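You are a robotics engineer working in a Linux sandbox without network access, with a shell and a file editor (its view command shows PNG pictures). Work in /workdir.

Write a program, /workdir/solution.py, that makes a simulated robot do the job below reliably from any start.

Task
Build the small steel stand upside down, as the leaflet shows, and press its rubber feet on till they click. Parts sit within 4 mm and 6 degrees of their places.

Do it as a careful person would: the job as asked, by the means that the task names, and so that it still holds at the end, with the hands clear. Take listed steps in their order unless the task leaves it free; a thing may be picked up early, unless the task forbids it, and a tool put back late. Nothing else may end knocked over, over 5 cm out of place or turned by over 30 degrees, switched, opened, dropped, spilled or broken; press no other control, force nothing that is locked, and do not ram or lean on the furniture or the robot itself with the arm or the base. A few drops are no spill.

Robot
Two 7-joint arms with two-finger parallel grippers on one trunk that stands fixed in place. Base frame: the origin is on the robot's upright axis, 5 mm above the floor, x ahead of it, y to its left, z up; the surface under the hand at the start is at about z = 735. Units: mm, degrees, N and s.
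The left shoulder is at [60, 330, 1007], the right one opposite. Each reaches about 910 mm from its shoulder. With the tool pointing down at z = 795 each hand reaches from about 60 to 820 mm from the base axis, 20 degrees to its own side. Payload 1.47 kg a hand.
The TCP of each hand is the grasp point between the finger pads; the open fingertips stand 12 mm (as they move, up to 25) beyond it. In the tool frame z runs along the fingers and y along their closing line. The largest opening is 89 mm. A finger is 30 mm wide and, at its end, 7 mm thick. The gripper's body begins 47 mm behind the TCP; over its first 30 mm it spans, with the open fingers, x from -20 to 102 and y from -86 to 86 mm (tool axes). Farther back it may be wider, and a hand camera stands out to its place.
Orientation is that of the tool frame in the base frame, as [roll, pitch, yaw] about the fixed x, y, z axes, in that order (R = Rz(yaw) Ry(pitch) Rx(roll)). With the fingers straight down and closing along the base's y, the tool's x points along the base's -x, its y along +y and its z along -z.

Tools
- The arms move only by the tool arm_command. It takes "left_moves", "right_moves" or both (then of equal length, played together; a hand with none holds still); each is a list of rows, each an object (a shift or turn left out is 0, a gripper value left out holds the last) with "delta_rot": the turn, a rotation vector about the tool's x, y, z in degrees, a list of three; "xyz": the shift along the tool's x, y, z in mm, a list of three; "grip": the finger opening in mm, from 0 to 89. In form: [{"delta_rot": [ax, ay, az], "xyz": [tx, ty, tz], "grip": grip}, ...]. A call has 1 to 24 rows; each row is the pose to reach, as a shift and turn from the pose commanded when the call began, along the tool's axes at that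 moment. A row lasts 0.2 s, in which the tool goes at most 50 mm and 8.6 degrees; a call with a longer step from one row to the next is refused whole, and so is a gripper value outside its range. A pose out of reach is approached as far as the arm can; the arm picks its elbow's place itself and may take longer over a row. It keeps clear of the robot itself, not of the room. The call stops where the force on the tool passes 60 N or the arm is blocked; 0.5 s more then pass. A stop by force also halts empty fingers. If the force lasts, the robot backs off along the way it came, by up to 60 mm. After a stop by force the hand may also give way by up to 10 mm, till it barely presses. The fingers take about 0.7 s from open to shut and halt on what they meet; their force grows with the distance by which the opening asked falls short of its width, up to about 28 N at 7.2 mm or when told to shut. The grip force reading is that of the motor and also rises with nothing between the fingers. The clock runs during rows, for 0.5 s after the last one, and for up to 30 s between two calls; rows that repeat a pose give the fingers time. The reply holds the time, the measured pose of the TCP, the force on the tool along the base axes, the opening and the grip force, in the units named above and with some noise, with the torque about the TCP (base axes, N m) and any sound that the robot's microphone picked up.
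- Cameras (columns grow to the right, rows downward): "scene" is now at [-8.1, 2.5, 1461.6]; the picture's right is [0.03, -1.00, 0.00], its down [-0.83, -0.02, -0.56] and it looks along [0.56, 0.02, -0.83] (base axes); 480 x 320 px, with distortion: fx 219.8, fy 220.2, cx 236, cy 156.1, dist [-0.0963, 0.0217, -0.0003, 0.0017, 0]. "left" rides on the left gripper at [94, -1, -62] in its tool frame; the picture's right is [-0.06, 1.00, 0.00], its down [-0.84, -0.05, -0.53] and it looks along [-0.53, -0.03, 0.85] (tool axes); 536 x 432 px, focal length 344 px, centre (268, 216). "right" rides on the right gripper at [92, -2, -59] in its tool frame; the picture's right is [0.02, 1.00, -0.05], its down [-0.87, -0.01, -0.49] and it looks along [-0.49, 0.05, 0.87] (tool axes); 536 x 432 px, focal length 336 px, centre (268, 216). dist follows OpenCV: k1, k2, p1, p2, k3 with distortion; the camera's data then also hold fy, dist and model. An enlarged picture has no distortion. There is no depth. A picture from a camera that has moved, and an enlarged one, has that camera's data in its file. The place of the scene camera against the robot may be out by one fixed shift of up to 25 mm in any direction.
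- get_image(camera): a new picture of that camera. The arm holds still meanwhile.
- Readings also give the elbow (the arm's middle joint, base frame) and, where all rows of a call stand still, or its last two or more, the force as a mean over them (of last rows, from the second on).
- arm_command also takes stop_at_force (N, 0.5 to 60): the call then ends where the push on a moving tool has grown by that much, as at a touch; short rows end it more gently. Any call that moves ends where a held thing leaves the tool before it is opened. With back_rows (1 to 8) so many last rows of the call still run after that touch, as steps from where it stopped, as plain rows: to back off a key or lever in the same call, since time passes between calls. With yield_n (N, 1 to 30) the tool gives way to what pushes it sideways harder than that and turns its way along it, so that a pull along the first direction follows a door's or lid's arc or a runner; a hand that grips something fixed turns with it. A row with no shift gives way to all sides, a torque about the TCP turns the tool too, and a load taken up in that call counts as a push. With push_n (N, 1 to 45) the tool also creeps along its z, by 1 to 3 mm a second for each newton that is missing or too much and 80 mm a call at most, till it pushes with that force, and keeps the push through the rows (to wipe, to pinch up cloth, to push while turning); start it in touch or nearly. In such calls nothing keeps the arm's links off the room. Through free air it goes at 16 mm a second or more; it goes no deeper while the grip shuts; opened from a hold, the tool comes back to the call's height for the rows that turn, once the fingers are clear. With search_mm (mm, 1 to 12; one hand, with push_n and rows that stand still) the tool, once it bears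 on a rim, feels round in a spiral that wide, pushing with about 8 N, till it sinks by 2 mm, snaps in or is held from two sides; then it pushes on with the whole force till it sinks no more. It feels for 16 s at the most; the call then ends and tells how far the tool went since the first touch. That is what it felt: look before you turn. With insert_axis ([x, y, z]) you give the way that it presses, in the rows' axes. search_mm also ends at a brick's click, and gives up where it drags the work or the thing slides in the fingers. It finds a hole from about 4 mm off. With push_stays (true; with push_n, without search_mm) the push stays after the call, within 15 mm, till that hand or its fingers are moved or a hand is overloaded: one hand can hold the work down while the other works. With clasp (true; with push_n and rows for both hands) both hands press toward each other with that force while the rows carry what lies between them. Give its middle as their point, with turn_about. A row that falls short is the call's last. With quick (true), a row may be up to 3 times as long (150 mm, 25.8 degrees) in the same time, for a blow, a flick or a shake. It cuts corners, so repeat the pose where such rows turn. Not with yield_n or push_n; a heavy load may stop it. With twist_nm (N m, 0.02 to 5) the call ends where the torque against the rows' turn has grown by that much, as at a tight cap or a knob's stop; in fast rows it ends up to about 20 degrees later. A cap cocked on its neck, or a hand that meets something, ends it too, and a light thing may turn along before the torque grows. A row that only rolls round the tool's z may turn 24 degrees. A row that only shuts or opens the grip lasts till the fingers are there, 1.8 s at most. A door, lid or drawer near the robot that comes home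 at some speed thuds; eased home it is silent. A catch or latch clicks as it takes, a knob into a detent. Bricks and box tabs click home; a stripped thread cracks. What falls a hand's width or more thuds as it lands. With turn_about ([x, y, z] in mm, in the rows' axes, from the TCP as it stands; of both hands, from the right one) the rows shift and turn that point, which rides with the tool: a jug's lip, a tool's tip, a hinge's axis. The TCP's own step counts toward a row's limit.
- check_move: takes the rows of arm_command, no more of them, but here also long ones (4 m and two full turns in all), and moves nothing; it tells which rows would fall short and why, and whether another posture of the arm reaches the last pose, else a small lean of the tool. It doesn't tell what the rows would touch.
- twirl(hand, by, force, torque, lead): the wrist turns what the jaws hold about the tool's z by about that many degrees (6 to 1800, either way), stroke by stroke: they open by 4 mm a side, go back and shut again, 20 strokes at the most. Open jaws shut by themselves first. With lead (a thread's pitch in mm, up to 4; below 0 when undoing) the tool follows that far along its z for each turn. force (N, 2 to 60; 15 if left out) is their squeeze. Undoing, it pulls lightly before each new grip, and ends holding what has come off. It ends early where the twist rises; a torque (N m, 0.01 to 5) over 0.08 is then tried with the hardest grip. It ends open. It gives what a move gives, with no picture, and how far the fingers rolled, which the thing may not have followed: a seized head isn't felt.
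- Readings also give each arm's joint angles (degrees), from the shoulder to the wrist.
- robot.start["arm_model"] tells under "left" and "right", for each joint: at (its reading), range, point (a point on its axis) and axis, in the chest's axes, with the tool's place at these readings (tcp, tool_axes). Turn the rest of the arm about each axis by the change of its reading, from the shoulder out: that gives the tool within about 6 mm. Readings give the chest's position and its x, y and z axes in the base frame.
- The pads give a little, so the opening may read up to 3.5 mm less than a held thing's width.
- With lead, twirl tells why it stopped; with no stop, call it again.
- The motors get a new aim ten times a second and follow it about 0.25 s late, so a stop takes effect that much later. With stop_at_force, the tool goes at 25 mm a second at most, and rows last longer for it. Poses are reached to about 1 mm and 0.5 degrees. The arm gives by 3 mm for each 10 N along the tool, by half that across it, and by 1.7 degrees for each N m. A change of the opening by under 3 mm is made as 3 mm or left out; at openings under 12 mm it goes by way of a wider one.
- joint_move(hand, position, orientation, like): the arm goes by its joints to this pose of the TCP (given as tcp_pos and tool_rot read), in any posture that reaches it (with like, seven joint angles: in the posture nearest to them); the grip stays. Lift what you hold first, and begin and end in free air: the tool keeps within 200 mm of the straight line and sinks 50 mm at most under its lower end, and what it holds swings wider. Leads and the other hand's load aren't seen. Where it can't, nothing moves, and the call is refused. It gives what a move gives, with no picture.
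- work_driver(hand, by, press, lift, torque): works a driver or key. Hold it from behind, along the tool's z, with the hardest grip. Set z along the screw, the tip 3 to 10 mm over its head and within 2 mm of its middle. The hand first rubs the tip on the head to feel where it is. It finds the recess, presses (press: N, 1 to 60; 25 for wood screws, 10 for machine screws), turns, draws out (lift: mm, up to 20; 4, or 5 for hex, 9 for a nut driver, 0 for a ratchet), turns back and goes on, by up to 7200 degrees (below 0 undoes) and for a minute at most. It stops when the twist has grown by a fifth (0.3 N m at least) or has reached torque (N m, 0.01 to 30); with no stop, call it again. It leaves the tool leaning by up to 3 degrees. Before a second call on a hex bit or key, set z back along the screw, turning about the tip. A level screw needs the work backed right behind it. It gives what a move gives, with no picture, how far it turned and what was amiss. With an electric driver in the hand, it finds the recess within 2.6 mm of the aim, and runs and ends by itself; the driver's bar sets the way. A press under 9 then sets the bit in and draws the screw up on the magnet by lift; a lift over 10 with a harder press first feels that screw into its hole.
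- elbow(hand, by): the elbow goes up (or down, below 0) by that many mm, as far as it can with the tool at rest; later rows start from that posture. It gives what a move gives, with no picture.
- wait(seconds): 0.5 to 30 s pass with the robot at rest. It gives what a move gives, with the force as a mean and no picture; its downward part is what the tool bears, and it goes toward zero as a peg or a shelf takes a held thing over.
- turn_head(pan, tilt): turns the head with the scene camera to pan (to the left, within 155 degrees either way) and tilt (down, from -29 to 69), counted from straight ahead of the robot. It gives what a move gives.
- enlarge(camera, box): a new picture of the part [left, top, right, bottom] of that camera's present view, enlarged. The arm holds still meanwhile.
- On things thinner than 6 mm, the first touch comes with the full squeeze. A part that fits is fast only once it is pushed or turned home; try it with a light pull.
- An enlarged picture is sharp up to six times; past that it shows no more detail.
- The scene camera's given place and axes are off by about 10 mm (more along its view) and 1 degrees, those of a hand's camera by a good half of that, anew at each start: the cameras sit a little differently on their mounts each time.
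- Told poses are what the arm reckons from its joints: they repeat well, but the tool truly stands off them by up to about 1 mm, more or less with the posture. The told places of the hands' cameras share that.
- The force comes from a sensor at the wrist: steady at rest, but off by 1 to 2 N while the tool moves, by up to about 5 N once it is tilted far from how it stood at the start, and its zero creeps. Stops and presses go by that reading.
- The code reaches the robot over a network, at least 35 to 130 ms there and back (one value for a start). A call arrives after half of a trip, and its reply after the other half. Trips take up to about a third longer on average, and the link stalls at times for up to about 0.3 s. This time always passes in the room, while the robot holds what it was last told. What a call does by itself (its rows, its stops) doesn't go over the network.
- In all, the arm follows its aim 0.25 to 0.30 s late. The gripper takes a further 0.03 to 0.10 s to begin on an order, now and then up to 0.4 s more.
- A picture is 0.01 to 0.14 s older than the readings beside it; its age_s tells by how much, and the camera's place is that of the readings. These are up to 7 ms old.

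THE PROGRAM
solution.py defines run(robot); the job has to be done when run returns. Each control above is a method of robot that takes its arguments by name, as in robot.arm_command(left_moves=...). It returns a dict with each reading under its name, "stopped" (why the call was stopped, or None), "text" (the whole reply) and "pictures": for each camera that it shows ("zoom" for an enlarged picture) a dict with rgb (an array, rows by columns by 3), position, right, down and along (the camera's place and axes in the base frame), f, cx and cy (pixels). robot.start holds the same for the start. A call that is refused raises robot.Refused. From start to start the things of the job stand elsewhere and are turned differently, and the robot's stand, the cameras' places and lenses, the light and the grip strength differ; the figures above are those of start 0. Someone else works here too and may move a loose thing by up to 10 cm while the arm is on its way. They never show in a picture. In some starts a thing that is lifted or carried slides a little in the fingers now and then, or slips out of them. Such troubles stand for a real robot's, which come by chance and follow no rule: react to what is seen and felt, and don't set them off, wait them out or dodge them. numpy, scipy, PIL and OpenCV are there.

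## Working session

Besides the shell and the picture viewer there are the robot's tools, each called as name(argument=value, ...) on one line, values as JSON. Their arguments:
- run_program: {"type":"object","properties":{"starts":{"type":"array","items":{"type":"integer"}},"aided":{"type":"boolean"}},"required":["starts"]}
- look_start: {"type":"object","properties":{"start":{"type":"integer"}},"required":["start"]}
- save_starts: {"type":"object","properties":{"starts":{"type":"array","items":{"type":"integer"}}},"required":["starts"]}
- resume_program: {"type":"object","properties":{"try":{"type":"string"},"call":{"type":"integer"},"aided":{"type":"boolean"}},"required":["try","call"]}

Start 0 reads:
t: 0.0
left_tcp_pos: [461.7, 463.4, 1075.4]
left_tool_rot: [-180.0, 0.0, -180.0]
left_wrist_force: [0.0, 0.0, 0.0]
left_moment: [0.0, 0.0, 0.0]
left_opening: 88.7
left_grasp_force: 0.1
left_joint angles: [-90.0, -24.6, 58.1, 109.8, 20.9, 84.2, 143.4]
left_elbow: [105.2, 233.2, 1285.1]
right_tcp_pos: [462.1, -22.2, 1049.0]
right_tool_rot: [179.9, 0.0, 180.0]
right_wrist_force: [0.0, 0.0, 0.0]
right_moment: [0.0, 0.0, 0.0]
right_opening: 88.7
right_grasp_force: 0.1
right_joint angles: [28.9, 5.3, 9.0, 97.3, -0.8, 77.5, -142.0]
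right_elbow: [124.8, -284.8, 1293.9]
chest position: [0.1, -0.0, 1006.9]
chest axes: [[1.0, 0.0002, 0.0], [-0.0002, 1.0, 0.0], [0.0, 0.0, 1.0]]
head pan, tilt: [1.6, 55.7]
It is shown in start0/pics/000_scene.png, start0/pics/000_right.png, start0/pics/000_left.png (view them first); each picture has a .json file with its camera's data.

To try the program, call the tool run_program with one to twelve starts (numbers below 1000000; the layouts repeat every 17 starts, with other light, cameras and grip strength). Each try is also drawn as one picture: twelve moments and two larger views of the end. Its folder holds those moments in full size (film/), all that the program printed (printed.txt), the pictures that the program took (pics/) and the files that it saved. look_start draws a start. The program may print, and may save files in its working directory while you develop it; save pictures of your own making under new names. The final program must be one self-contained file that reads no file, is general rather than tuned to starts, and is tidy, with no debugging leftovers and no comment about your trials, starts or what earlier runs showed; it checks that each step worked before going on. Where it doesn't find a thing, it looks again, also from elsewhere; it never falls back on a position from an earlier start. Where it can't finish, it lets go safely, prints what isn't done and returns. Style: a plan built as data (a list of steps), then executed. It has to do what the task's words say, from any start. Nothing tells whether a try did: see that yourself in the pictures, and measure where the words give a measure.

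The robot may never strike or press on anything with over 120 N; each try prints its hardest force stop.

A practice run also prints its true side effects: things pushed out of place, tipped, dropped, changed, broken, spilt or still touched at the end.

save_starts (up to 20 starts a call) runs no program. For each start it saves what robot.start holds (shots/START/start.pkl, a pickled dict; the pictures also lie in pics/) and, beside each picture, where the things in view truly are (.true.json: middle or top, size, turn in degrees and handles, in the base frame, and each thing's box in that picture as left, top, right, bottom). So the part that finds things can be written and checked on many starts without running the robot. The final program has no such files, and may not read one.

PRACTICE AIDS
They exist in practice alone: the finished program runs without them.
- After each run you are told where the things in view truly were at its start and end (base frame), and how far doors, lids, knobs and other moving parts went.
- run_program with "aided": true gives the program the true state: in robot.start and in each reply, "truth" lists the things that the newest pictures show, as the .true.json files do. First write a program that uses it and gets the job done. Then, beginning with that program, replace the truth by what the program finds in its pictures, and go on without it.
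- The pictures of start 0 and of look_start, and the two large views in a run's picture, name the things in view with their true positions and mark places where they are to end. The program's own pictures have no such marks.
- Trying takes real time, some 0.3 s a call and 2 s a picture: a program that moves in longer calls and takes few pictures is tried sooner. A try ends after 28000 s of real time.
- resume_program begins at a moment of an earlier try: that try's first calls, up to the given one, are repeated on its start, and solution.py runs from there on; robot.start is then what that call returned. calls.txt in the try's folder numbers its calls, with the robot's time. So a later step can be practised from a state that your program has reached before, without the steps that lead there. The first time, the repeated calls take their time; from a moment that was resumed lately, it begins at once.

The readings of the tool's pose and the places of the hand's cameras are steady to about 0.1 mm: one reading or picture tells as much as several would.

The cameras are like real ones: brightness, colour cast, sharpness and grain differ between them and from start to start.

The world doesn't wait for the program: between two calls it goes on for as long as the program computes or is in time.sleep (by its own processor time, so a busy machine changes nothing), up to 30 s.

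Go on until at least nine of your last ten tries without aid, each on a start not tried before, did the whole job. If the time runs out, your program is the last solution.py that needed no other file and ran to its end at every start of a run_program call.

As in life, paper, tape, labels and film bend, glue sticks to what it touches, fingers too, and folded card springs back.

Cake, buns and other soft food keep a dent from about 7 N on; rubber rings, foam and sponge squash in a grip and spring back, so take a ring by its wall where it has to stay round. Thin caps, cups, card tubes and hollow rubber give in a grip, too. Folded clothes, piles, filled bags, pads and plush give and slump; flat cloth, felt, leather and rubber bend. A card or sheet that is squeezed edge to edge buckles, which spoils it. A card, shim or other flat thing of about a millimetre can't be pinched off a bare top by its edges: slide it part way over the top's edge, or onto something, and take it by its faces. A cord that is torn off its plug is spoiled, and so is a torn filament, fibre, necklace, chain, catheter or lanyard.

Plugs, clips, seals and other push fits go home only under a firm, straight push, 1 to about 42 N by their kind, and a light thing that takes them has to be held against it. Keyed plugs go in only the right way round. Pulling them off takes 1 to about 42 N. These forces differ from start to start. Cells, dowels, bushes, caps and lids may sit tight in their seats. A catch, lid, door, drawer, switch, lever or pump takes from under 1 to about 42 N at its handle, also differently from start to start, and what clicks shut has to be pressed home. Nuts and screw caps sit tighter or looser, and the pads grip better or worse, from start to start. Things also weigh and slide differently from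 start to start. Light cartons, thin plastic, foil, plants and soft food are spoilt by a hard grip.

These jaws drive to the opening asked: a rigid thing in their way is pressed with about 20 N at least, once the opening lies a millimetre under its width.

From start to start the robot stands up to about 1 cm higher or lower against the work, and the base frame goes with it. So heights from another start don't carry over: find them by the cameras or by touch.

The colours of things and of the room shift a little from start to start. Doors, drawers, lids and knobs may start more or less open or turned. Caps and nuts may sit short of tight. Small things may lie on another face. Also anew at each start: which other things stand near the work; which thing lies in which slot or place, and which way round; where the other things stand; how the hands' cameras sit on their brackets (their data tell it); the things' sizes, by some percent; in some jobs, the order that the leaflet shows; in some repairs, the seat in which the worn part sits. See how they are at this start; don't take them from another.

```bash
cd /workdir && ls -laR . | head -50 && for f in start0/pics/*.json; do echo $f; cat $f; echo; done; nproc; free -g; python3 -c "import cv2, numpy, scipy; print(cv2.__version__, numpy.__version__, scipy.__version__)"
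```

```text
.:
total 16
drwxr-xr-x  4 agent agent 4096 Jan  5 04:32 .
drwxr-xr-x 22 root  root  4096 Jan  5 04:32 ..
drwxr-xr-x  2 agent agent 4096 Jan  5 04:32 pics
drwxr-xr-x  3 agent agent 4096 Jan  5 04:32 start0

./pics:
total 8
drwxr-xr-x 2 agent agent 4096 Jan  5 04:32 .
drwxr-xr-x 4 agent agent 4096 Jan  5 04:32 ..

./start0:
total 12
drwxr-xr-x 3 agent agent 4096 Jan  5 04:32 .
drwxr-xr-x 4 agent agent 4096 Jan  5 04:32 ..
drwxr-xr-x 2 agent agent 4096 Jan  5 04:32 pics

./start0/pics:
total 956
drwxr-xr-x 2 agent agent   4096 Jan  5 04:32 .
drwxr-xr-x 3 agent agent   4096 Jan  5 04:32 ..
-rw-r--r-- 1 agent agent    196 Jan  1  1970 000_left.json
-rw-r--r-- 1 agent agent 364910 Jan  1  1970 000_left.png
-rw-r--r-- 1 agent agent    196 Jan  1  1970 000_right.json
-rw-r--r-- 1 agent agent 352755 Jan  1  1970 000_right.png
-rw-r--r-- 1 agent agent    272 Jan  1  1970 000_scene.json
-rw-r--r-- 1 agent agent 229600 Jan  1  1970 000_scene.png
start0/pics/000_left.json
{"position": [367.1, 462.2, 1137.5], "right": [0.0625, 0.998, 0.0008], "down": [0.8447, -0.0534, 0.5325], "along": [0.5315, -0.0325, -0.8464], "f": 344.2, "cx": 268.0, "cy": 216.0, "age_s": 0.028}
start0/pics/000_right.json
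{"position": [371.4, -23.8, 1109.4], "right": [-0.0192, 0.9984, 0.0531], "down": [0.8704, -0.0095, 0.4922], "along": [0.492, 0.0556, -0.8689], "f": 335.8, "cx": 268.0, "cy": 216.0, "age_s": 0.019}
start0/pics/000_scene.json
{"position": [-8.1, 2.5, 1461.6], "right": [0.0273, -0.9996, 0.0], "down": [-0.8259, -0.0226, -0.5634], "along": [0.5632, 0.0154, -0.8262], "f": 219.8, "cx": 236.0, "cy": 156.1, "fy": 220.2, "dist": [-0.0963, 0.0217, -0.0003, 0.0017, 0], "model": "radial", "age_s": 0.023}
2
               total        used        free      shared  buff/cache   available
Mem:               3           0           3           0           0           3
Swap:              0           0           0
4.12.0 2.3.5 1.16.1
```

View /workdir/start0/pics/000_scene.png

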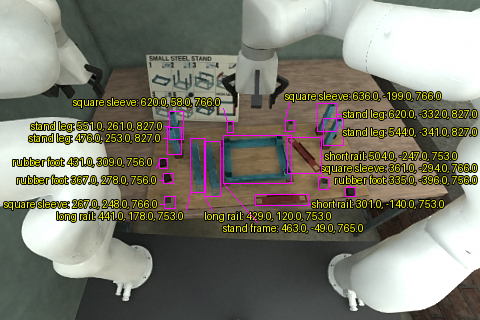

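View /workdir/start0/pics/000_right.png

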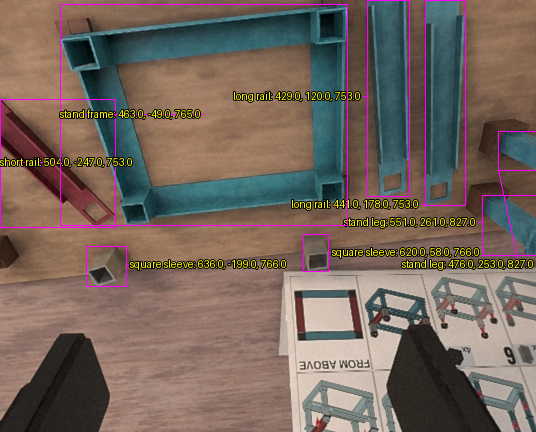

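View /workdir/start0/pics/000_left.png

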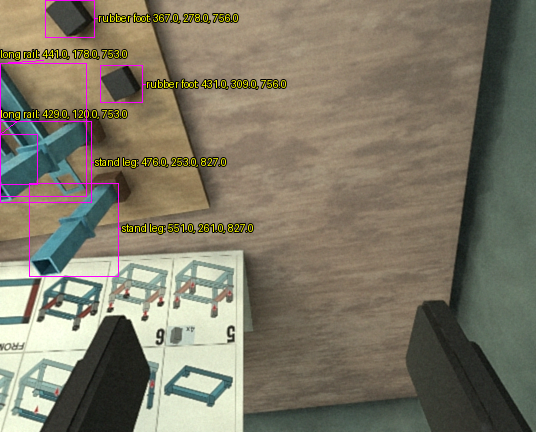

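save_starts(starts=[0,1,2,3,4,5,6,7,8,9,10,11,12,13,14,15,16])

```text
shots/0: start.pkl, pics/000_scene.true.json, pics/000_right.true.json, pics/000_left.true.json
shots/1: start.pkl, pics/000_scene.true.json, pics/000_right.true.json, pics/000_left.true.json
shots/2: start.pkl, pics/000_scene.true.json, pics/000_right.true.json, pics/000_left.true.json
shots/3: start.pkl, pics/000_scene.true.json, pics/000_right.true.json, pics/000_left.true.json
shots/4: start.pkl, pics/000_scene.true.json, pics/000_right.true.json, pics/000_left.true.json
shots/5: start.pkl, pics/000_scene.true.json, pics/000_right.true.json, pics/000_left.true.json
shots/6: start.pkl, pics/000_scene.true.json, pics/000_right.true.json, pics/000_left.true.json
shots/7: start.pkl, pics/000_scene.true.json, pics/000_right.true.json, pics/000_left.true.json
shots/8: start.pkl, pics/000_scene.true.json, pics/000_right.true.json, pics/000_left.true.json
shots/9: start.pkl, pics/000_scene.true.json, pics/000_right.true.json, pics/000_left.true.json
shots/10: start.pkl, pics/000_scene.true.json, pics/000_right.true.json, pics/000_left.true.json
shots/11: start.pkl, pics/000_scene.true.json, pics/000_right.true.json, pics/000_left.true.json
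shots/12: start.pkl, pics/000_scene.true.json, pics/000_right.true.json, pics/000_left.true.json
shots/13: start.pkl, pics/000_scene.true.json, pics/000_right.true.json, pics/000_left.true.json
shots/14: start.pkl, pics/000_scene.true.json, pics/000_right.true.json, pics/000_left.true.json
shots/15: start.pkl, pics/000_scene.true.json, pics/000_right.true.json, pics/000_left.true.json
shots/16: start.pkl, pics/000_scene.true.json, pics/000_right.true.json, pics/000_left.true.json
```

```bash
cd /workdir && cat > solution.py <<'EOF'
import numpy as np
from PIL import Image
def run(robot):
    s = robot.start
    print({k:(v if k not in ('pictures',) else list(v)) for k,v in s.items()})
    for i,box in enumerate([[140,50,245,125],[145,52,195,90],[190,52,240,90],[145,85,195,123],[190,85,240,123],[150,100,260,215],[215,125,305,195],[270,95,370,215]]):
        r = robot.enlarge(camera="scene", box=box)
        p = r["pictures"]["zoom"]
        print(r['text'])
        print({k:v for k,v in p.items() if k!='rgb'}, p['rgb'].shape)
    for box in [[50,0,360,240],[50,20,130,90],[340,130,480,220],[80,230,140,295]]:
        r = robot.enlarge(camera="right", box=box)
    for box in [[0,110,160,290],[30,0,160,110]]:
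        r = robot.enlarge(camera="left", box=box)
EOF
```

```text
(no output)
```

run_program(starts=[0], aided=true)

```text
start 0: the program ran to its end; ended at 1 s after 14 calls; force stops 0; side effects: none; picture: runs/002_start0/film.png
truly, at the start (base frame, mm): stand leg middle [476.0, 253.0, 827.0], turned 97.0 degrees; square sleeve middle [620.0, 58.0, 766.0], turned 97.0 degrees; stand leg middle [544.0, -341.0, 827.0], turned 97.0 degrees; square sleeve middle [636.0, -199.0, 766.0], turned -162.0 degrees; stand leg middle [620.0, -332.0, 827.0], turned 97.0 degrees; square sleeve middle [361.0, -294.0, 766.0], turned 81.0 degrees; stand leg middle [551.0, 261.0, 827.0], turned 97.0 degrees; square sleeve middle [267.0, 248.0, 766.0], turned -166.0 degrees; long rail middle [429.0, 120.0, 753.0], turned 14.0 degrees; long rail middle [441.0, 178.0, 753.0], turned -165.0 degrees; short rail middle [504.0, -247.0, 753.0], turned 32.0 degrees; short rail middle [301.0, -140.0, 753.0], turned -84.0 degrees; rubber foot middle [431.0, 309.0, 756.0], turned 108.0 degrees; rubber foot middle [335.0, -396.0, 756.0], turned 90.0 degrees; rubber foot middle [367.0, 278.0, 756.0], turned -152.0 degrees; stand frame middle [463.0, -49.0, 765.0], turned -83.0 degrees
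truly, at the end (base frame, mm): stand leg middle [476.0, 253.0, 827.0], turned 97.0 degrees; square sleeve middle [620.0, 58.0, 766.0], turned 97.0 degrees; stand leg middle [544.0, -341.0, 827.0], turned 97.0 degrees; square sleeve middle [636.0, -199.0, 766.0], turned -162.0 degrees; stand leg middle [620.0, -332.0, 827.0], turned 97.0 degrees; square sleeve middle [361.0, -294.0, 766.0], turned 81.0 degrees; stand leg middle [551.0, 261.0, 827.0], turned 97.0 degrees; square sleeve middle [267.0, 248.0, 766.0], turned -166.0 degrees; long rail middle [429.0, 120.0, 753.0], turned 14.0 degrees; long rail middle [441.0, 178.0, 753.0], turned -165.0 degrees; short rail middle [504.0, -247.0, 753.0], turned 32.0 degrees; short rail middle [301.0, -140.0, 753.0], turned -84.0 degrees; rubber foot middle [431.0, 309.0, 756.0], turned 108.0 degrees; rubber foot middle [335.0, -396.0, 756.0], turned 90.0 degrees; rubber foot middle [367.0, 278.0, 756.0], turned -152.0 degrees; stand frame middle [463.0, -49.0, 765.0], turned -83.0 degrees
se, False, False, False], 'tcp': [462.2, -22.3, 42.0], 'tool_axes': [[-1.0, -0.0003, -0.0003], [-0.0003, 1.0, 0.0016], [0.0003, 0.0016, -1.0]]}}}
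4.03 times; it has an f, cx and cy of its own
{'position': array([  -8.1,    2.6, 1461.6]), 'right': array([ 0.0272, -0.9996,  0.    ]), 'down': array([-0.8259, -0.0225, -0.5634]), 'along': array([ 0.5632,  0.0153, -0.8262]), 'f': 886.5, 'cx': 423.7, 'cy': 445.2, 'age_s': 0.03} (320, 480, 3)
7.77 times; it has an f, cx and cy of its own
{'position': array([  -8.1,    2.5, 1461.6]), 'right': array([ 0.0271, -0.9996,  0.    ]), 'down': array([-0.8259, -0.0224, -0.5634]), 'along': array([ 0.5632,  0.0153, -0.8262]), 'f': 1706.9, 'cx': 769.4, 'cy': 838.5, 'age_s': 0.046} (320, 480, 3)
7.96 times; it has an f, cx and cy of its own
{'position': array([  -8.1,    2.5, 1461.6]), 'right': array([ 0.0271, -0.9996,  0.    ]), 'down': array([-0.8259, -0.0224, -0.5634]), 'along': array([ 0.5632,  0.0153, -0.8262]), 'f': 1750.3, 'cx': 412.5, 'cy': 849.5, 'age_s': 0.029} (320, 480, 3)
8.06 times; it has an f, cx and cy of its own
{'position': array([  -8.1,    2.5, 1461.6]), 'right': array([ 0.0271, -0.9996,  0.    ]), 'down': array([-0.8259, -0.0224, -0.5634]), 'along': array([ 0.5632,  0.0153, -0.8262]), 'f': 1770.9, 'cx': 783.6, 'cy': 587.4, 'age_s': 0.036} (320, 480, 3)
8.23 times; it has an f, cx and cy of its own
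{'position': array([  -8.1,    2.6, 1461.6]), 'right': array([ 0.0271, -0.9996,  0.    ]), 'down': array([-0.8259, -0.0224, -0.5634]), 'along': array([ 0.5632,  0.0153, -0.8262]), 'f': 1809.0, 'cx': 416.0, 'cy': 592.5, 'age_s': 0.019} (320, 480, 3)
2.73 times; it has an f, cx and cy of its own
{'position': array([  -8.1,    2.6, 1461.6]), 'right': array([ 0.0271, -0.9996,  0.    ]), 'down': array([-0.8259, -0.0224, -0.5634]), 'along': array([ 0.5632,  0.0153, -0.8262]), 'f': 599.2, 'cx': 327.0, 'cy': 155.8, 'age_s': 0.036} (320, 480, 3)
4.53 times; it has an f, cx and cy of its own
{'position': array([  -8.1,    2.5, 1461.6]), 'right': array([ 0.0271, -0.9996,  0.    ]), 'down': array([-0.8259, -0.0224, -0.5634]), 'along': array([ 0.5632,  0.0153, -0.8262]), 'f': 996.2, 'cx': 129.7, 'cy': 142.0, 'age_s': 0.019} (320, 480, 3)
2.57 times; it has an f, cx and cy of its own
{'position': array([  -8.1,    2.5, 1461.6]), 'right': array([ 0.0271, -0.9996,  0.    ]), 'down': array([-0.8259, -0.0224, -0.5634]), 'along': array([ 0.5632,  0.0153, -0.8262]), 'f': 564.3, 'cx': 17.4, 'cy': 162.8, 'age_s': 0.025} (320, 480, 3)
```

```bash
cd /workdir && ls -R runs | head -80; head -c 9000 runs/002_start0/printed.txt; echo; cat shots/0/pics/000_scene.true.json
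```

```text
runs:
002_start0

runs/002_start0:
calls.txt
film
film.png
pics
printed.txt
solution.py

runs/002_start0/film:
00_0s.png
01_0s.png
02_0s.png
03_0s.png
04_0s.png
05_0s.png
06_1s.png
07_1s.png
08_1s.png
09_1s.png
10_1s.png
11_1s.png

runs/002_start0/pics:
000_left.json
000_left.png
000_right.json
000_right.png
000_scene.json
000_scene.png
001_zoom.json
001_zoom.png
002_zoom.json
002_zoom.png
003_zoom.json
003_zoom.png
004_zoom.json
004_zoom.png
005_zoom.json
005_zoom.png
006_zoom.json
006_zoom.png
007_zoom.json
007_zoom.png
008_zoom.json
008_zoom.png
009_zoom.json
009_zoom.png
010_zoom.json
010_zoom.png
011_zoom.json
011_zoom.png
012_zoom.json
012_zoom.png
013_zoom.json
013_zoom.png
014_zoom.json
014_zoom.png
{'stopped': None, 'text': 't: 0.0\nleft_tcp_pos: [461.7, 463.4, 1075.4]\nleft_tool_rot: [-180.0, 0.0, -180.0]\nleft_wrist_force: [0.0, 0.0, 0.0]\nleft_moment: [0.0, 0.0, 0.0]\nleft_opening: 88.7\nleft_grasp_force: 0.1\nleft_joint angles: [-90.0, -24.6, 58.1, 109.8, 20.9, 84.2, 143.4]\nleft_elbow: [105.2, 233.2, 1285.1]\nright_tcp_pos: [462.1, -22.2, 1049.0]\nright_tool_rot: [179.9, 0.0, 180.0]\nright_wrist_force: [0.0, 0.0, 0.0]\nright_moment: [0.0, 0.0, 0.0]\nright_opening: 88.7\nright_grasp_force: 0.1\nright_joint angles: [28.9, 5.3, 9.0, 97.3, -0.8, 77.5, -142.0]\nright_elbow: [124.8, -284.8, 1293.9]\nchest position: [0.1, -0.0, 1006.9]\nchest axes: [[1.0, 0.0002, 0.0], [-0.0002, 1.0, 0.0], [0.0, 0.0, 1.0]]\nhead pan, tilt: [1.6, 55.7]', 't': 0.0, 'left_tcp_pos': [461.7, 463.4, 1075.4], 'left_tool_rot': [-180.0, 0.0, -180.0], 'left_wrist_force': [0.0, 0.0, 0.0], 'left_moment': [0.0, 0.0, 0.0], 'left_opening': 88.7, 'left_grasp_force': 0.1, 'left_joint angles': [-90.0, -24.6, 58.1, 109.8, 20.9, 84.2, 143.4], 'left_elbow': [105.2, 233.2, 1285.1], 'right_tcp_pos':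 [462.1, -22.2, 1049.0], 'right_tool_rot': [179.9, 0.0, 180.0], 'right_wrist_force': [0.0, 0.0, 0.0], 'right_moment': [0.0, 0.0, 0.0], 'right_opening': 88.7, 'right_grasp_force': 0.1, 'right_joint angles': [28.9, 5.3, 9.0, 97.3, -0.8, 77.5, -142.0], 'right_elbow': [124.8, -284.8, 1293.9], 'chest position': [0.1, -0.0, 1006.9], 'chest axes': [[1.0, 0.0002, 0.0], [-0.0002, 1.0, 0.0], [0.0, 0.0, 1.0]], 'head pan, tilt': [1.6, 55.7], 'truth': [{'name': 'stand leg', 'centre': [476.0, 253.0, 827.0], 'size': [27.0, 27.0, 161.0], 'yaw': 97.0, 'tilt': 0, 'foot_top_z': [746.0, 908.0]}, {'name': 'square sleeve', 'centre': [620.0, 58.0, 766.0], 'size': [25.0, 25.0, 39.0], 'yaw': 97.0, 'tilt': 0, 'foot_top_z': [746.0, 785.0]}, {'name': 'stand leg', 'centre': [544.0, -341.0, 827.0], 'size': [27.0, 27.0, 161.0], 'yaw': 97.0, 'tilt': 0, 'foot_top_z': [746.0, 908.0]}, {'name': 'square sleeve', 'centre': [636.0, -199.0, 766.0], 'size': [25.0, 25.0, 39.0], 'yaw': -162.0, 'tilt': 0, 'foot_top_z': [746.0, 785.0]}, {'name': 'stand leg', 'centre': [620.0, -332.0, 827.0], 'size': [27.0, 27.0, 161.0], 'yaw': 97.0, 'tilt': 0, 'foot_top_z': [746.0, 908.0]}, {'name': 'square sleeve', 'centre': [361.0, -294.0, 766.0], 'size': [25.0, 25.0, 39.0], 'yaw': 81.0, 'tilt': 0, 'foot_top_z': [746.0, 785.0]}, {'name': 'stand leg', 'centre': [551.0, 261.0, 827.0], 'size': [27.0, 27.0, 161.0], 'yaw': 97.0, 'tilt': 0, 'foot_top_z': [746.0, 908.0]}, {'name': 'square sleeve', 'centre': [267.0, 248.0, 766.0], 'size': [25.0, 25.0, 39.0], 'yaw': -166.0, 'tilt': 0, 'foot_top_z': [746.0, 785.0]}, {'name': 'long rail', 'centre': [429.0, 120.0, 753.0], 'size': [243.0, 30.0, 13.0], 'yaw': 14.0, 'tilt': 0, 'foot_top_z': [746.0, 760.0]}, {'name': 'long rail', 'centre': [441.0, 178.0, 753.0], 'size': [243.0, 30.0, 13.0], 'yaw':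 -165.0, 'tilt': 0, 'foot_top_z': [746.0, 760.0]}, {'name': 'short rail', 'centre': [504.0, -247.0, 753.0], 'size': [186.0, 30.0, 13.0], 'yaw': 32.0, 'tilt': 0, 'foot_top_z': [746.0, 760.0]}, {'name': 'short rail', 'centre': [301.0, -140.0, 753.0], 'size': [186.0, 30.0, 13.0], 'yaw': -84.0, 'tilt': 0, 'foot_top_z': [746.0, 760.0]}, {'name': 'rubber foot', 'centre': [431.0, 309.0, 756.0], 'size': [27.0, 27.0, 19.0], 'yaw': 108.0, 'tilt': 0, 'foot_top_z': [746.0, 766.0]}, {'name': 'rubber foot', 'centre': [335.0, -396.0, 756.0], 'size': [27.0, 27.0, 19.0], 'yaw': 90.0, 'tilt': 0, 'foot_top_z': [746.0, 766.0]}, {'name': 'rubber foot', 'centre': [367.0, 278.0, 756.0], 'size': [27.0, 27.0, 19.0], 'yaw': -152.0, 'tilt': 0, 'foot_top_z': [746.0, 766.0]}, {'name': 'stand frame', 'centre': [463.0, -49.0, 765.0], 'size': [242.0, 185.0, 38.0], 'yaw': -83.0, 'tilt': 0, 'foot_top_z': [746.0, 784.0]}], 'pictures': ['scene', 'right', 'left'], 'arm_model': {'left': {'at': [-89.99, -24.64, 58.15, 109.82, 20.88, 84.16, 143.44], 'range': [[-175.0, 175.0], [-116.0, 118.0], [-175.0, 175.0], [-3.0, 181.0], [-175.0, 175.0], [-95.0, 178.0], [-175.0, 175.0]], 'point': [[60.0, 330.0, 0.0], [60.0, 330.0, 0.0], [60.0, 207.8, 266.3], [104.6, 233.0, 277.9], [400.6, 418.2, 315.3], [400.6, 418.2, 315.3], [461.7, 463.4, 218.3]], 'axis': [[0.0, 0.0, -1.0], [-1.0, 0.0001, 0.0], [0.0, 0.4169, -0.9089], [-0.5277, 0.7721, 0.3541], [-0.7992, -0.5925, 0.1012], [-0.5956, 0.8033, -0.0005], [-0.0007, 0.0, 1.0]], 'slides': [False, False, False, False, False, False, False], 'tcp': [461.8, 463.4, 68.5], 'tool_axes': [[-1.0, 0.0, -0.0007], [0.0, 1.0, 0.0], [0.0007, 0.0, -1.0]]}, 'right': {'at': [28.89, 5.28, 8.98, 97.25, -0.78, 77.46, -142.02], 'range': [[-175.0, 175.0], [-116.0, 118.0], [-175.0, 175.0], [-3.0, 181.0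], [-175.0, 175.0], [-95.0, 178.0], [-175.0, 175.0]], 'point': [[60.0, -330.0, 0.0], [60.0, -330.0, 0.0], [83.6, -317.0, 291.8], [124.9, -284.9, 287.0], [402.2, -69.5, 288.7], [402.2, -69.5, 288.7], [462.1, -22.6, 191.8]], 'axis': [[0.0, 0.0, 1.0], [-0.4831, 0.8756, 0.0], [0.0806, 0.0445, 0.9958], [-0.6133, 0.7897, 0.0144], [0.7693, 0.6013, -0.2159], [-0.6156, 0.788, 0.0011], [0.0003, 0.0016, -1.0]], 'slides': [False, False, False, False, False, False, False], 'tcp': [462.2, -22.3, 42.0], 'tool_axes': [[-1.0, -0.0003, -0.0003], [-0.0003, 1.0, 0.0016], [0.0003, 0.0016, -1.0]]}}}
4.03 times; it has an f, cx and cy of its own
{'position': array([  -8.1,    2.6, 1461.6]), 'right': array([ 0.0272, -0.9996,  0.    ]), 'down': array([-0.8259, -0.0225, -0.5634]), 'along': array([ 0.5632,  0.0153, -0.8262]), 'f': 886.5, 'cx': 423.7, 'cy': 445.2, 'age_s': 0.03} (320, 480, 3)
7.77 times; it has an f, cx and cy of its own
{'position': array([  -8.1,    2.5, 1461.6]), 'right': array([ 0.0271, -0.9996,  0.    ]), 'down': array([-0.8259, -0.0224, -0.5634]), 'along': array([ 0.5632,  0.0153, -0.8262]), 'f': 1706.9, 'cx': 769.4, 'cy': 838.5, 'age_s': 0.046} (320, 480, 3)
7.96 times; it has an f, cx and cy of its own
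{'position': array([  -8.1,    2.5, 1461.6]), 'right': array([ 0.0271, -0.9996,  0.    ]), 'down': array([-0.8259, -0.0224, -0.5634]), 'along': array([ 0.5632,  0.0153, -0.8262]), 'f': 1750.3, 'cx': 412.5, 'cy': 849.5, 'age_s': 0.029} (320, 480, 3)
8.06 times; it has an f, cx and cy of its own
{'position': array([  -8.1,    2.5, 1461.6]), 'right': array([ 0.0271, -0.9996,  0.    ]), 'down': array([-0.8259, -0.0224, -0.5634]), 'along': array([ 0.5632,  0.0153, -0.8262]), 'f': 1770.9, 'cx': 783.6, 'cy': 587.4, 'age_s': 0.036} (320, 480, 3)
8.23 times; it has an f, cx and cy of its own
{'position': array([  -8.1,    2.6, 1461.6]), 'right': array([ 0.0271, -0.9996,  0.    ]), 'down': array([-0.8259, -0.0224, -0.5634]), 'along': array([ 0.5632,  0.0153, -0.8262]), 'f': 1809.0, 'cx': 416.0, 'cy': 592.5, 'age_s': 0.019} (320, 480, 3)
2.73 times; it has an f, cx and cy of its own
{'position': array([  -8.1,    2.6, 1461.6]), 'right': array([ 0.0271, -0.9996,  0.    ]), 'down': array([-0.8259, -0.0224, -0.5634]), 'along': array([ 0.5632,  0.0153, -0.8262]), 'f': 599.2, 'cx': 327.0, 'cy': 155.8, 'age_s': 0.036} (320, 480, 3)
4.53 times; it has an f, cx and cy of its own
{'position': array([  -8.1,    2.5, 1461.6]), 'right': array([ 0.0271, -0.9996,  0.    ]), 'down': array([-0.8259, -0.0224, -0.5634]), 'along': array([ 0.5632,  0.0153, -0.8262]), 'f': 996.2, 'cx': 129.7, 'cy': 142.0, 'age_s': 0.019} (320, 480, 3)
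2.57 times; it has an f, cx and cy of its own
{'position': array([  -8.1,    2.5, 1461.6]), 'right': array([ 0.0271, -0.9996,  0.    ]), 'down': array([-0.8259, -0.0224, -0.5634]), 'along': array([ 0.5632,  0.0153, -0.8262]), 'f': 564.3, 'cx': 17.4, 'cy': 162.8, 'age_s': 0.025} (320, 480, 3)

{"time_s": 0.0, "things": [{"name": "stand leg", "centre": [476.0, 253.0, 827.0], "size": [27.0, 27.0, 161.0], "yaw": 97.0, "tilt": 0, "foot_top_z": [746.0, 908.0], "box": [167, 127, 181, 154]}, {"name": "square sleeve", "centre": [620.0, 58.0, 766.0], "size": [25.0, 25.0, 39.0], "yaw": 97.0, "tilt": 0, "foot_top_z": [746.0, 785.0], "box": [227, 121, 233, 132]}, {"name": "stand leg", "centre": [544.0, -341.0, 827.0], "size": [27.0, 27.0, 161.0], "yaw": 97.0, "tilt": 0, "foot_top_z": [746.0, 908.0], "box": [323, 118, 343, 145]}, {"name": "square sleeve", "centre": [636.0, -199.0, 766.0], "size": [25.0, 25.0, 39.0], "yaw": -162.0, "tilt": 0, "foot_top_z": [746.0, 785.0], "box": [285, 120, 294, 131]}, {"name": "stand leg", "centre": [620.0, -332.0, 827.0], "size": [27.0, 27.0, 161.0], "yaw": 97.0, "tilt": 0, "foot_top_z": [746.0, 908.0], "box": [317, 103, 336, 131]}, {"name": "square sleeve", "centre": [361.0, -294.0, 766.0], "size": [25.0, 25.0, 39.0], "yaw": 81.0, "tilt": 0, "foot_top_z": [746.0, 785.0], "box": [318, 177, 328, 189]}, {"name": "stand leg", "centre": [551.0, 261.0, 827.0], "size": [27.0, 27.0, 161.0], "yaw": 97.0, "tilt": 0, "foot_top_z": [746.0, 908.0], "box": [169, 111, 183, 139]}, {"name": "square sleeve", "centre": [267.0, 248.0, 766.0], "size": [25.0, 25.0, 39.0], "yaw": -166.0, "tilt": 0, "foot_top_z": [746.0, 785.0], "box": [164, 196, 175, 208]}, {"name": "long rail", "centre": [429.0, 120.0, 753.0], "size": [243.0, 30.0, 13.0], "yaw": 14.0, "tilt": 0, "foot_top_z":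 [746.0, 760.0], "box": [204, 141, 220, 196]}, {"name": "long rail", "centre": [441.0, 178.0, 753.0], "size": [243.0, 30.0, 13.0], "yaw": -165.0, "tilt": 0, "foot_top_z": [746.0, 760.0], "box": [190, 138, 205, 192]}, {"name": "short rail", "centre": [504.0, -247.0, 753.0], "size": [186.0, 30.0, 13.0], "yaw": 32.0, "tilt": 0, "foot_top_z": [746.0, 760.0], "box": [287, 137, 321, 173]}, {"name": "short rail", "centre": [301.0, -140.0, 753.0], "size": [186.0, 30.0, 13.0], "yaw": -84.0, "tilt": 0, "foot_top_z": [746.0, 760.0], "box": [255, 194, 308, 205]}, {"name": "rubber foot", "centre": [431.0, 309.0, 756.0], "size": [27.0, 27.0, 19.0], "yaw": 108.0, "tilt": 0, "foot_top_z": [746.0, 766.0], "box": [159, 158, 167, 168]}, {"name": "rubber foot", "centre": [335.0, -396.0, 756.0], "size": [27.0, 27.0, 19.0], "yaw": 90.0, "tilt": 0, "foot_top_z": [746.0, 766.0], "box": [345, 187, 355, 196]}, {"name": "rubber foot", "centre": [367.0, 278.0, 756.0], "size": [27.0, 27.0, 19.0], "yaw": -152.0, "tilt": 0, "foot_top_z": [746.0, 766.0], "box": [163, 173, 173, 183]}, {"name": "stand frame", "centre": [463.0, -49.0, 765.0], "size": [242.0, 185.0, 38.0], "yaw": -83.0, "tilt": 0, "foot_top_z": [746.0, 784.0], "box": [223, 135, 291, 183]}]}
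```

View /workdir/runs/002_start0/film.png

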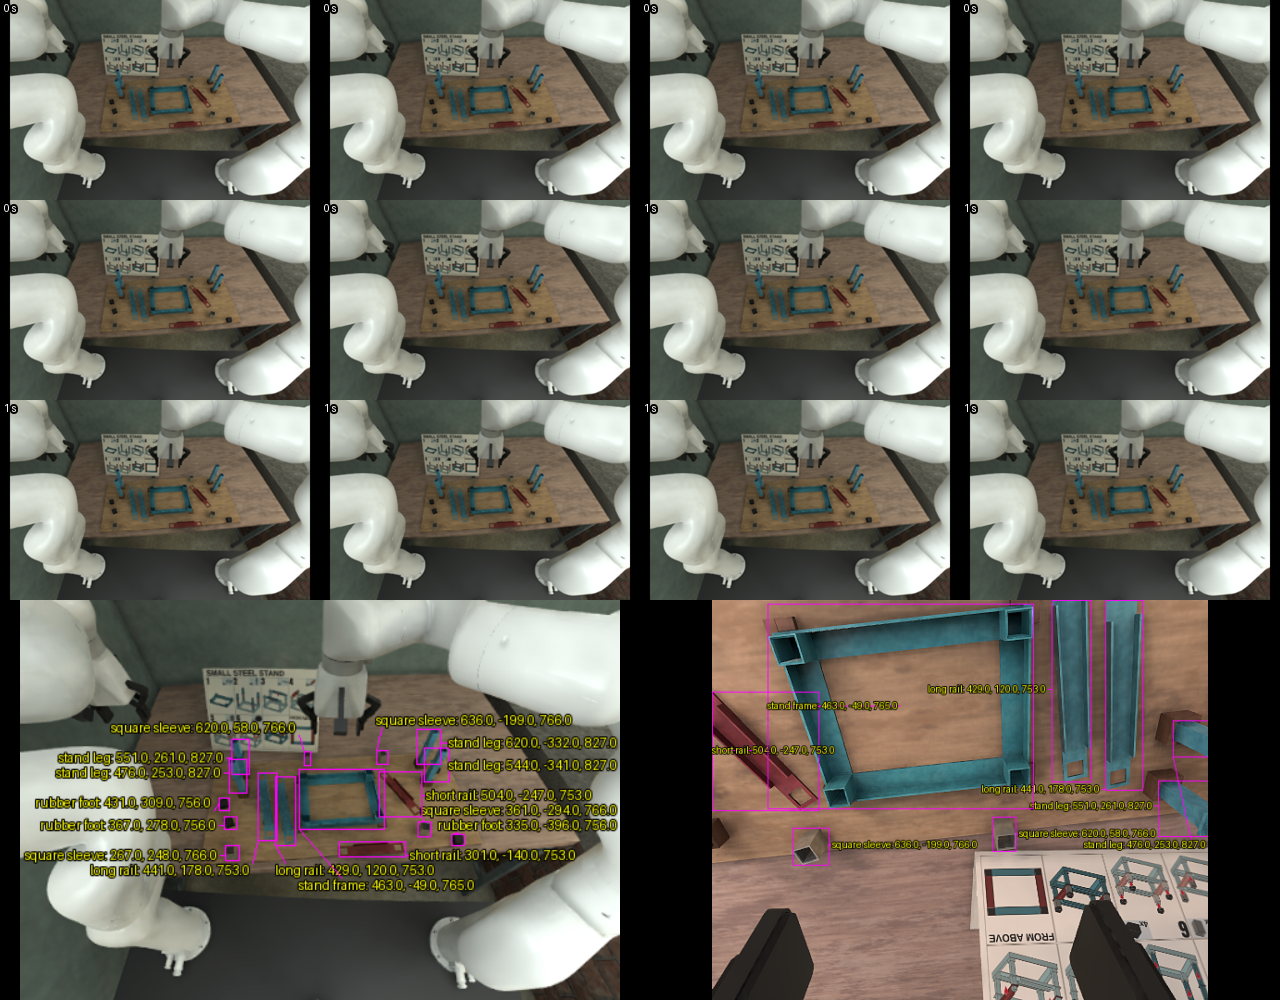

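```bash
cd /workdir && cat > mont.py <<'EOF'
import sys, numpy as np
from PIL import Image, ImageDraw
def mont(files, out, cols=2, scale=1.0, label=True):
    ims=[Image.open(f).convert('RGB') if isinstance(f,str) else Image.fromarray(f) for f in files]
    ims=[i.resize((int(i.width*scale),int(i.height*scale)),Image.LANCZOS) for i in ims]
    w=max(i.width for i in ims);h=max(i.height for i in ims)
    rows=(len(ims)+cols-1)//cols
    M=Image.new('RGB',(w*cols,h*rows))
    for k,i in enumerate(ims):
        M.paste(i,((k%cols)*w,(k//cols)*h))
        if label: ImageDraw.Draw(M).text(((k%cols)*w+3,(k//cols)*h+3), '/'.join(files[k].split('/')[-3:]) if isinstance(files[k],str) else str(k), fill=(255,255,0))
    M.save(out)
if __name__=='__main__':
    mont(sys.argv[4:], sys.argv[1], int(sys.argv[2]), float(sys.argv[3]))
EOF
P=runs/002_start0/pics; python3 mont.py pics/m1.png 2 1.6 $P/00{2,3,4,5}_zoom.png;  python3 mont.py pics/m2.png 2 1.6 $P/00{1,6,7,8}_zoom.png; python3 mont.py pics/m3.png 3 1.0 $P/009_zoom.png $P/01{0,1,2,3,4}_zoom.png
```

```text
(no output)
```

View /workdir/pics/m1.png

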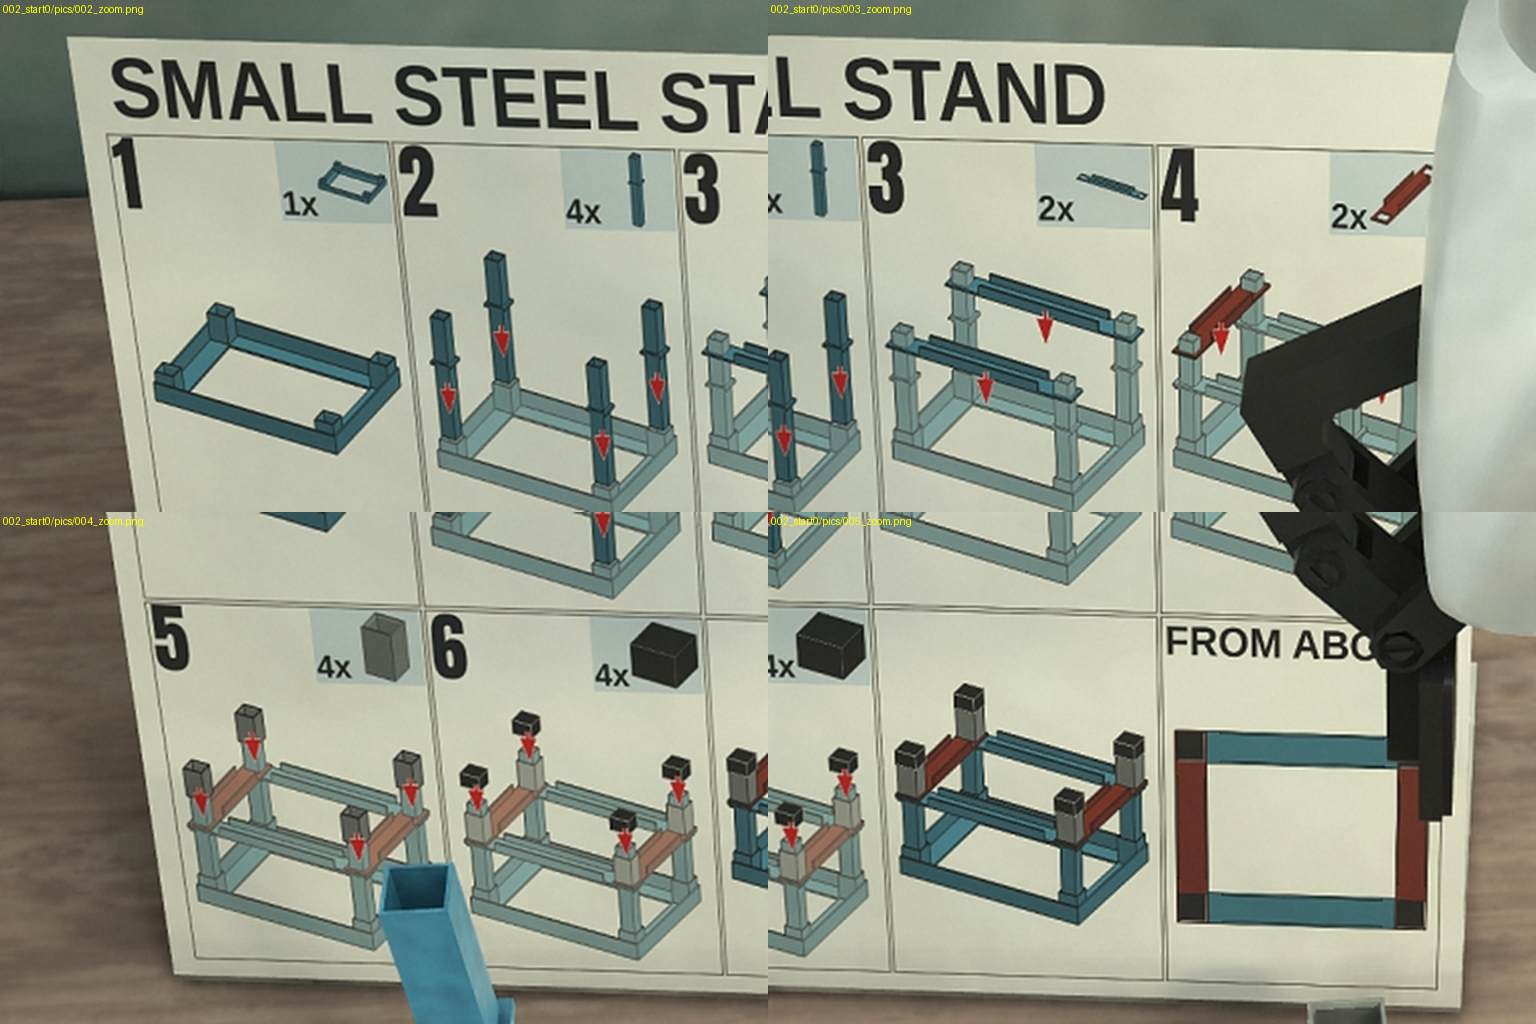

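View /workdir/pics/m2.png

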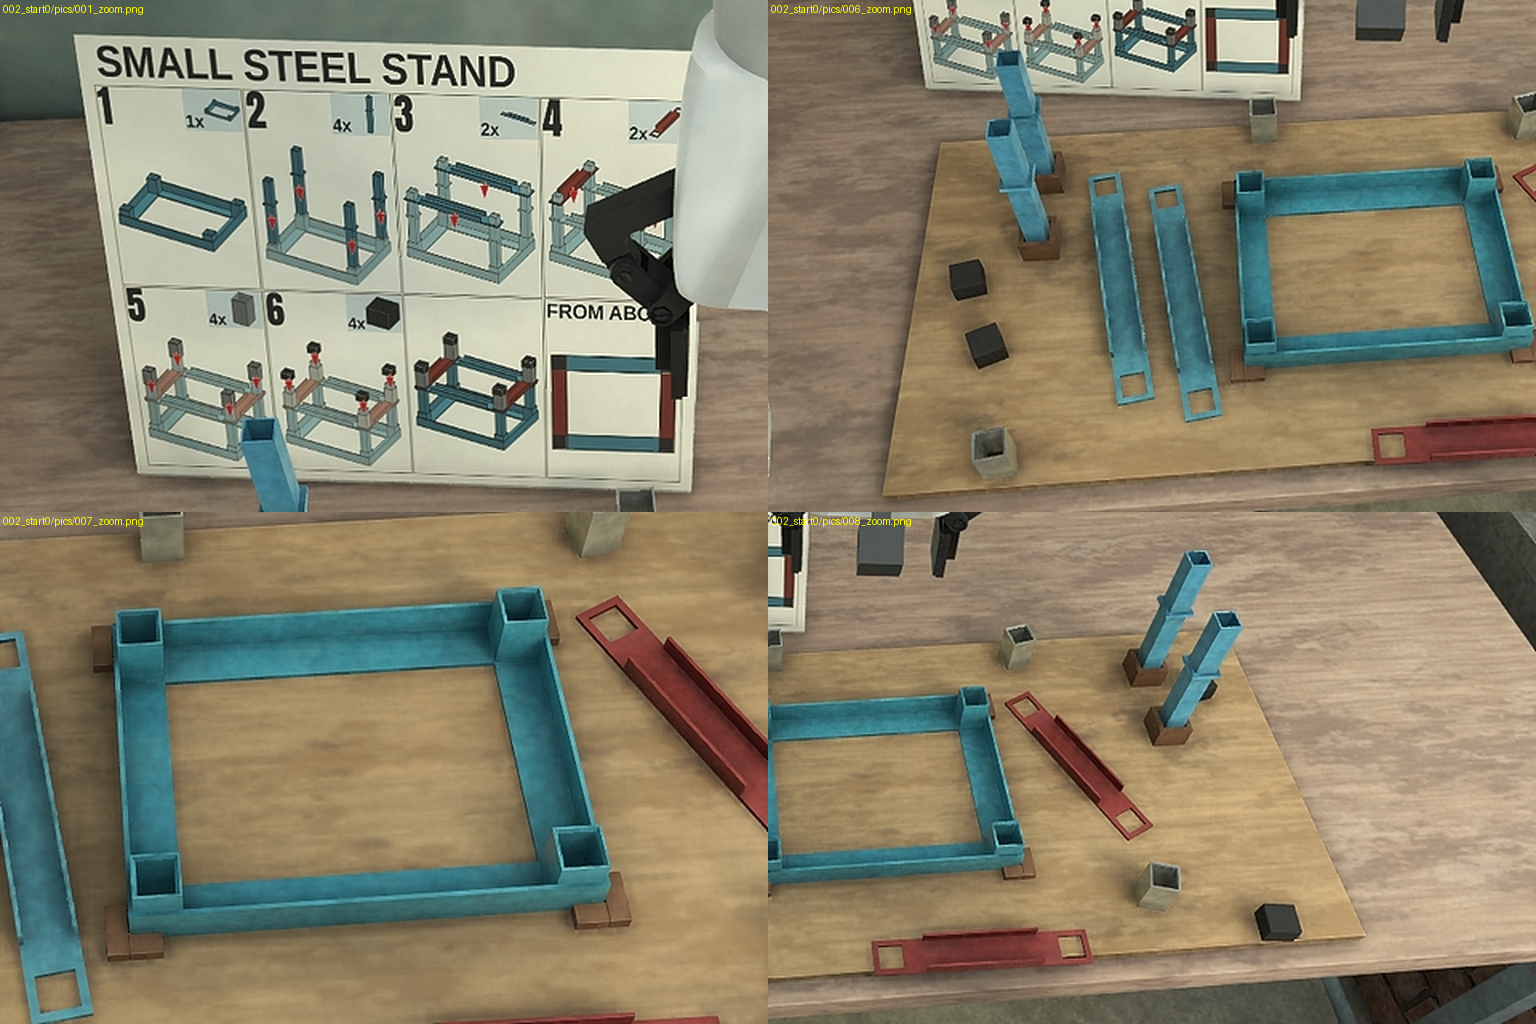

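View /workdir/pics/m3.png

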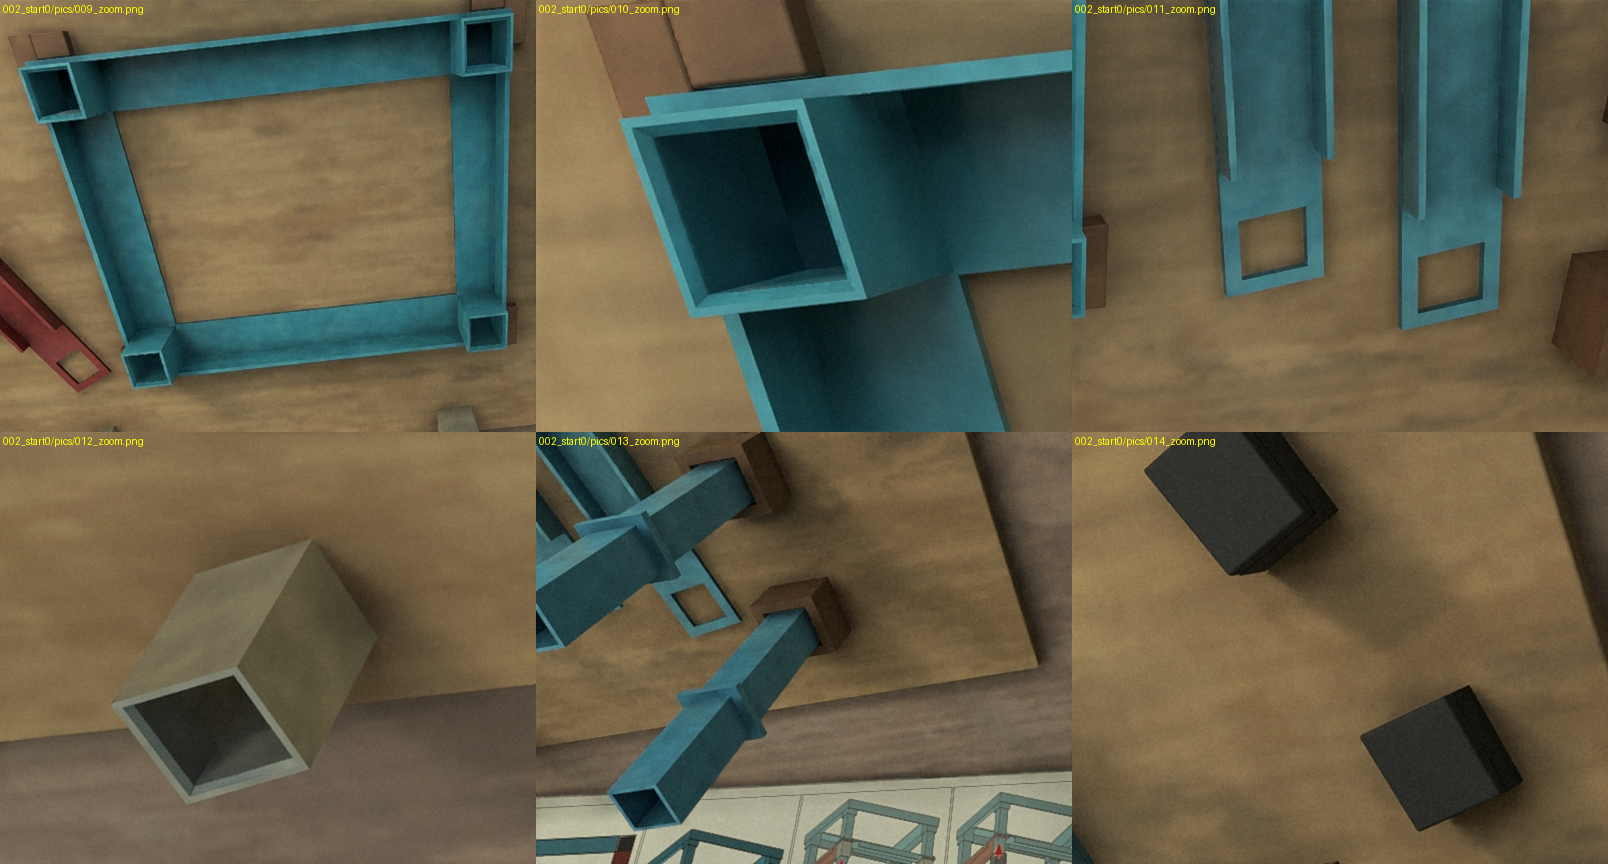

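```bash
cd /workdir && python3 - <<'EOF'
import json, pickle
for s in range(17):
    st=pickle.load(open(f'shots/{s}/start.pkl','rb'))
    th={}
    for c in ['scene','left','right']:
        for t in json.load(open(f'shots/{s}/pics/000_{c}.true.json'))['things']:
            th[(t['name'],tuple(t.get('centre',t.get('top'))))]=t
    print('==',s, st['left_tcp_pos'], st['left_tool_rot'], st['right_tcp_pos'], st['right_tool_rot'], st['head pan, tilt'], st['chest position'])
    names=sorted(set(k[0] for k in th))
    for n in names:
        L=[t for k,t in th.items() if k[0]==n]
        print('  ',n, L[0]['size'], L[0].get('foot_top_z'), [(int(t['centre'][0]),int(t['centre'][1]),int(t['yaw']))+((t['tilt'],) if t['tilt'] else ()) for t in L])
EOF
python3 mont.py pics/m1.png 3 1.1 shots/{0,1,2,3,4,5,6,7,8}/pics/000_scene.png; python3 mont.py pics/m2.png 3 1.1 shots/{9,10,11,12,13,14,15,16}/pics/000_scene.png
```

```text
== 0 [461.7, 463.4, 1075.4] [-180.0, 0.0, -180.0] [462.1, -22.2, 1049.0] [179.9, 0.0, 180.0] [1.6, 55.7] [0.1, -0.0, 1006.9]
   long rail [243.0, 30.0, 13.0] [746.0, 760.0] [(429, 120, 14), (441, 178, -165)]
   rubber foot [27.0, 27.0, 19.0] [746.0, 766.0] [(431, 309, 108), (335, -396, 90), (367, 278, -152)]
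   short rail [186.0, 30.0, 13.0] [746.0, 760.0] [(504, -247, 32), (301, -140, -84)]
   square sleeve [25.0, 25.0, 39.0] [746.0, 785.0] [(620, 58, 97), (636, -199, -162), (361, -294, 81), (267, 248, -166)]
   stand frame [242.0, 185.0, 38.0] [746.0, 784.0] [(463, -49, -83)]
   stand leg [27.0, 27.0, 161.0] [746.0, 908.0] [(476, 253, 97), (544, -341, 97), (620, -332, 97), (551, 261, 97)]Traceback (most recent call last):
  File "<stdin>", line 8, in <module>
KeyError: 'head pan, tilt'
```

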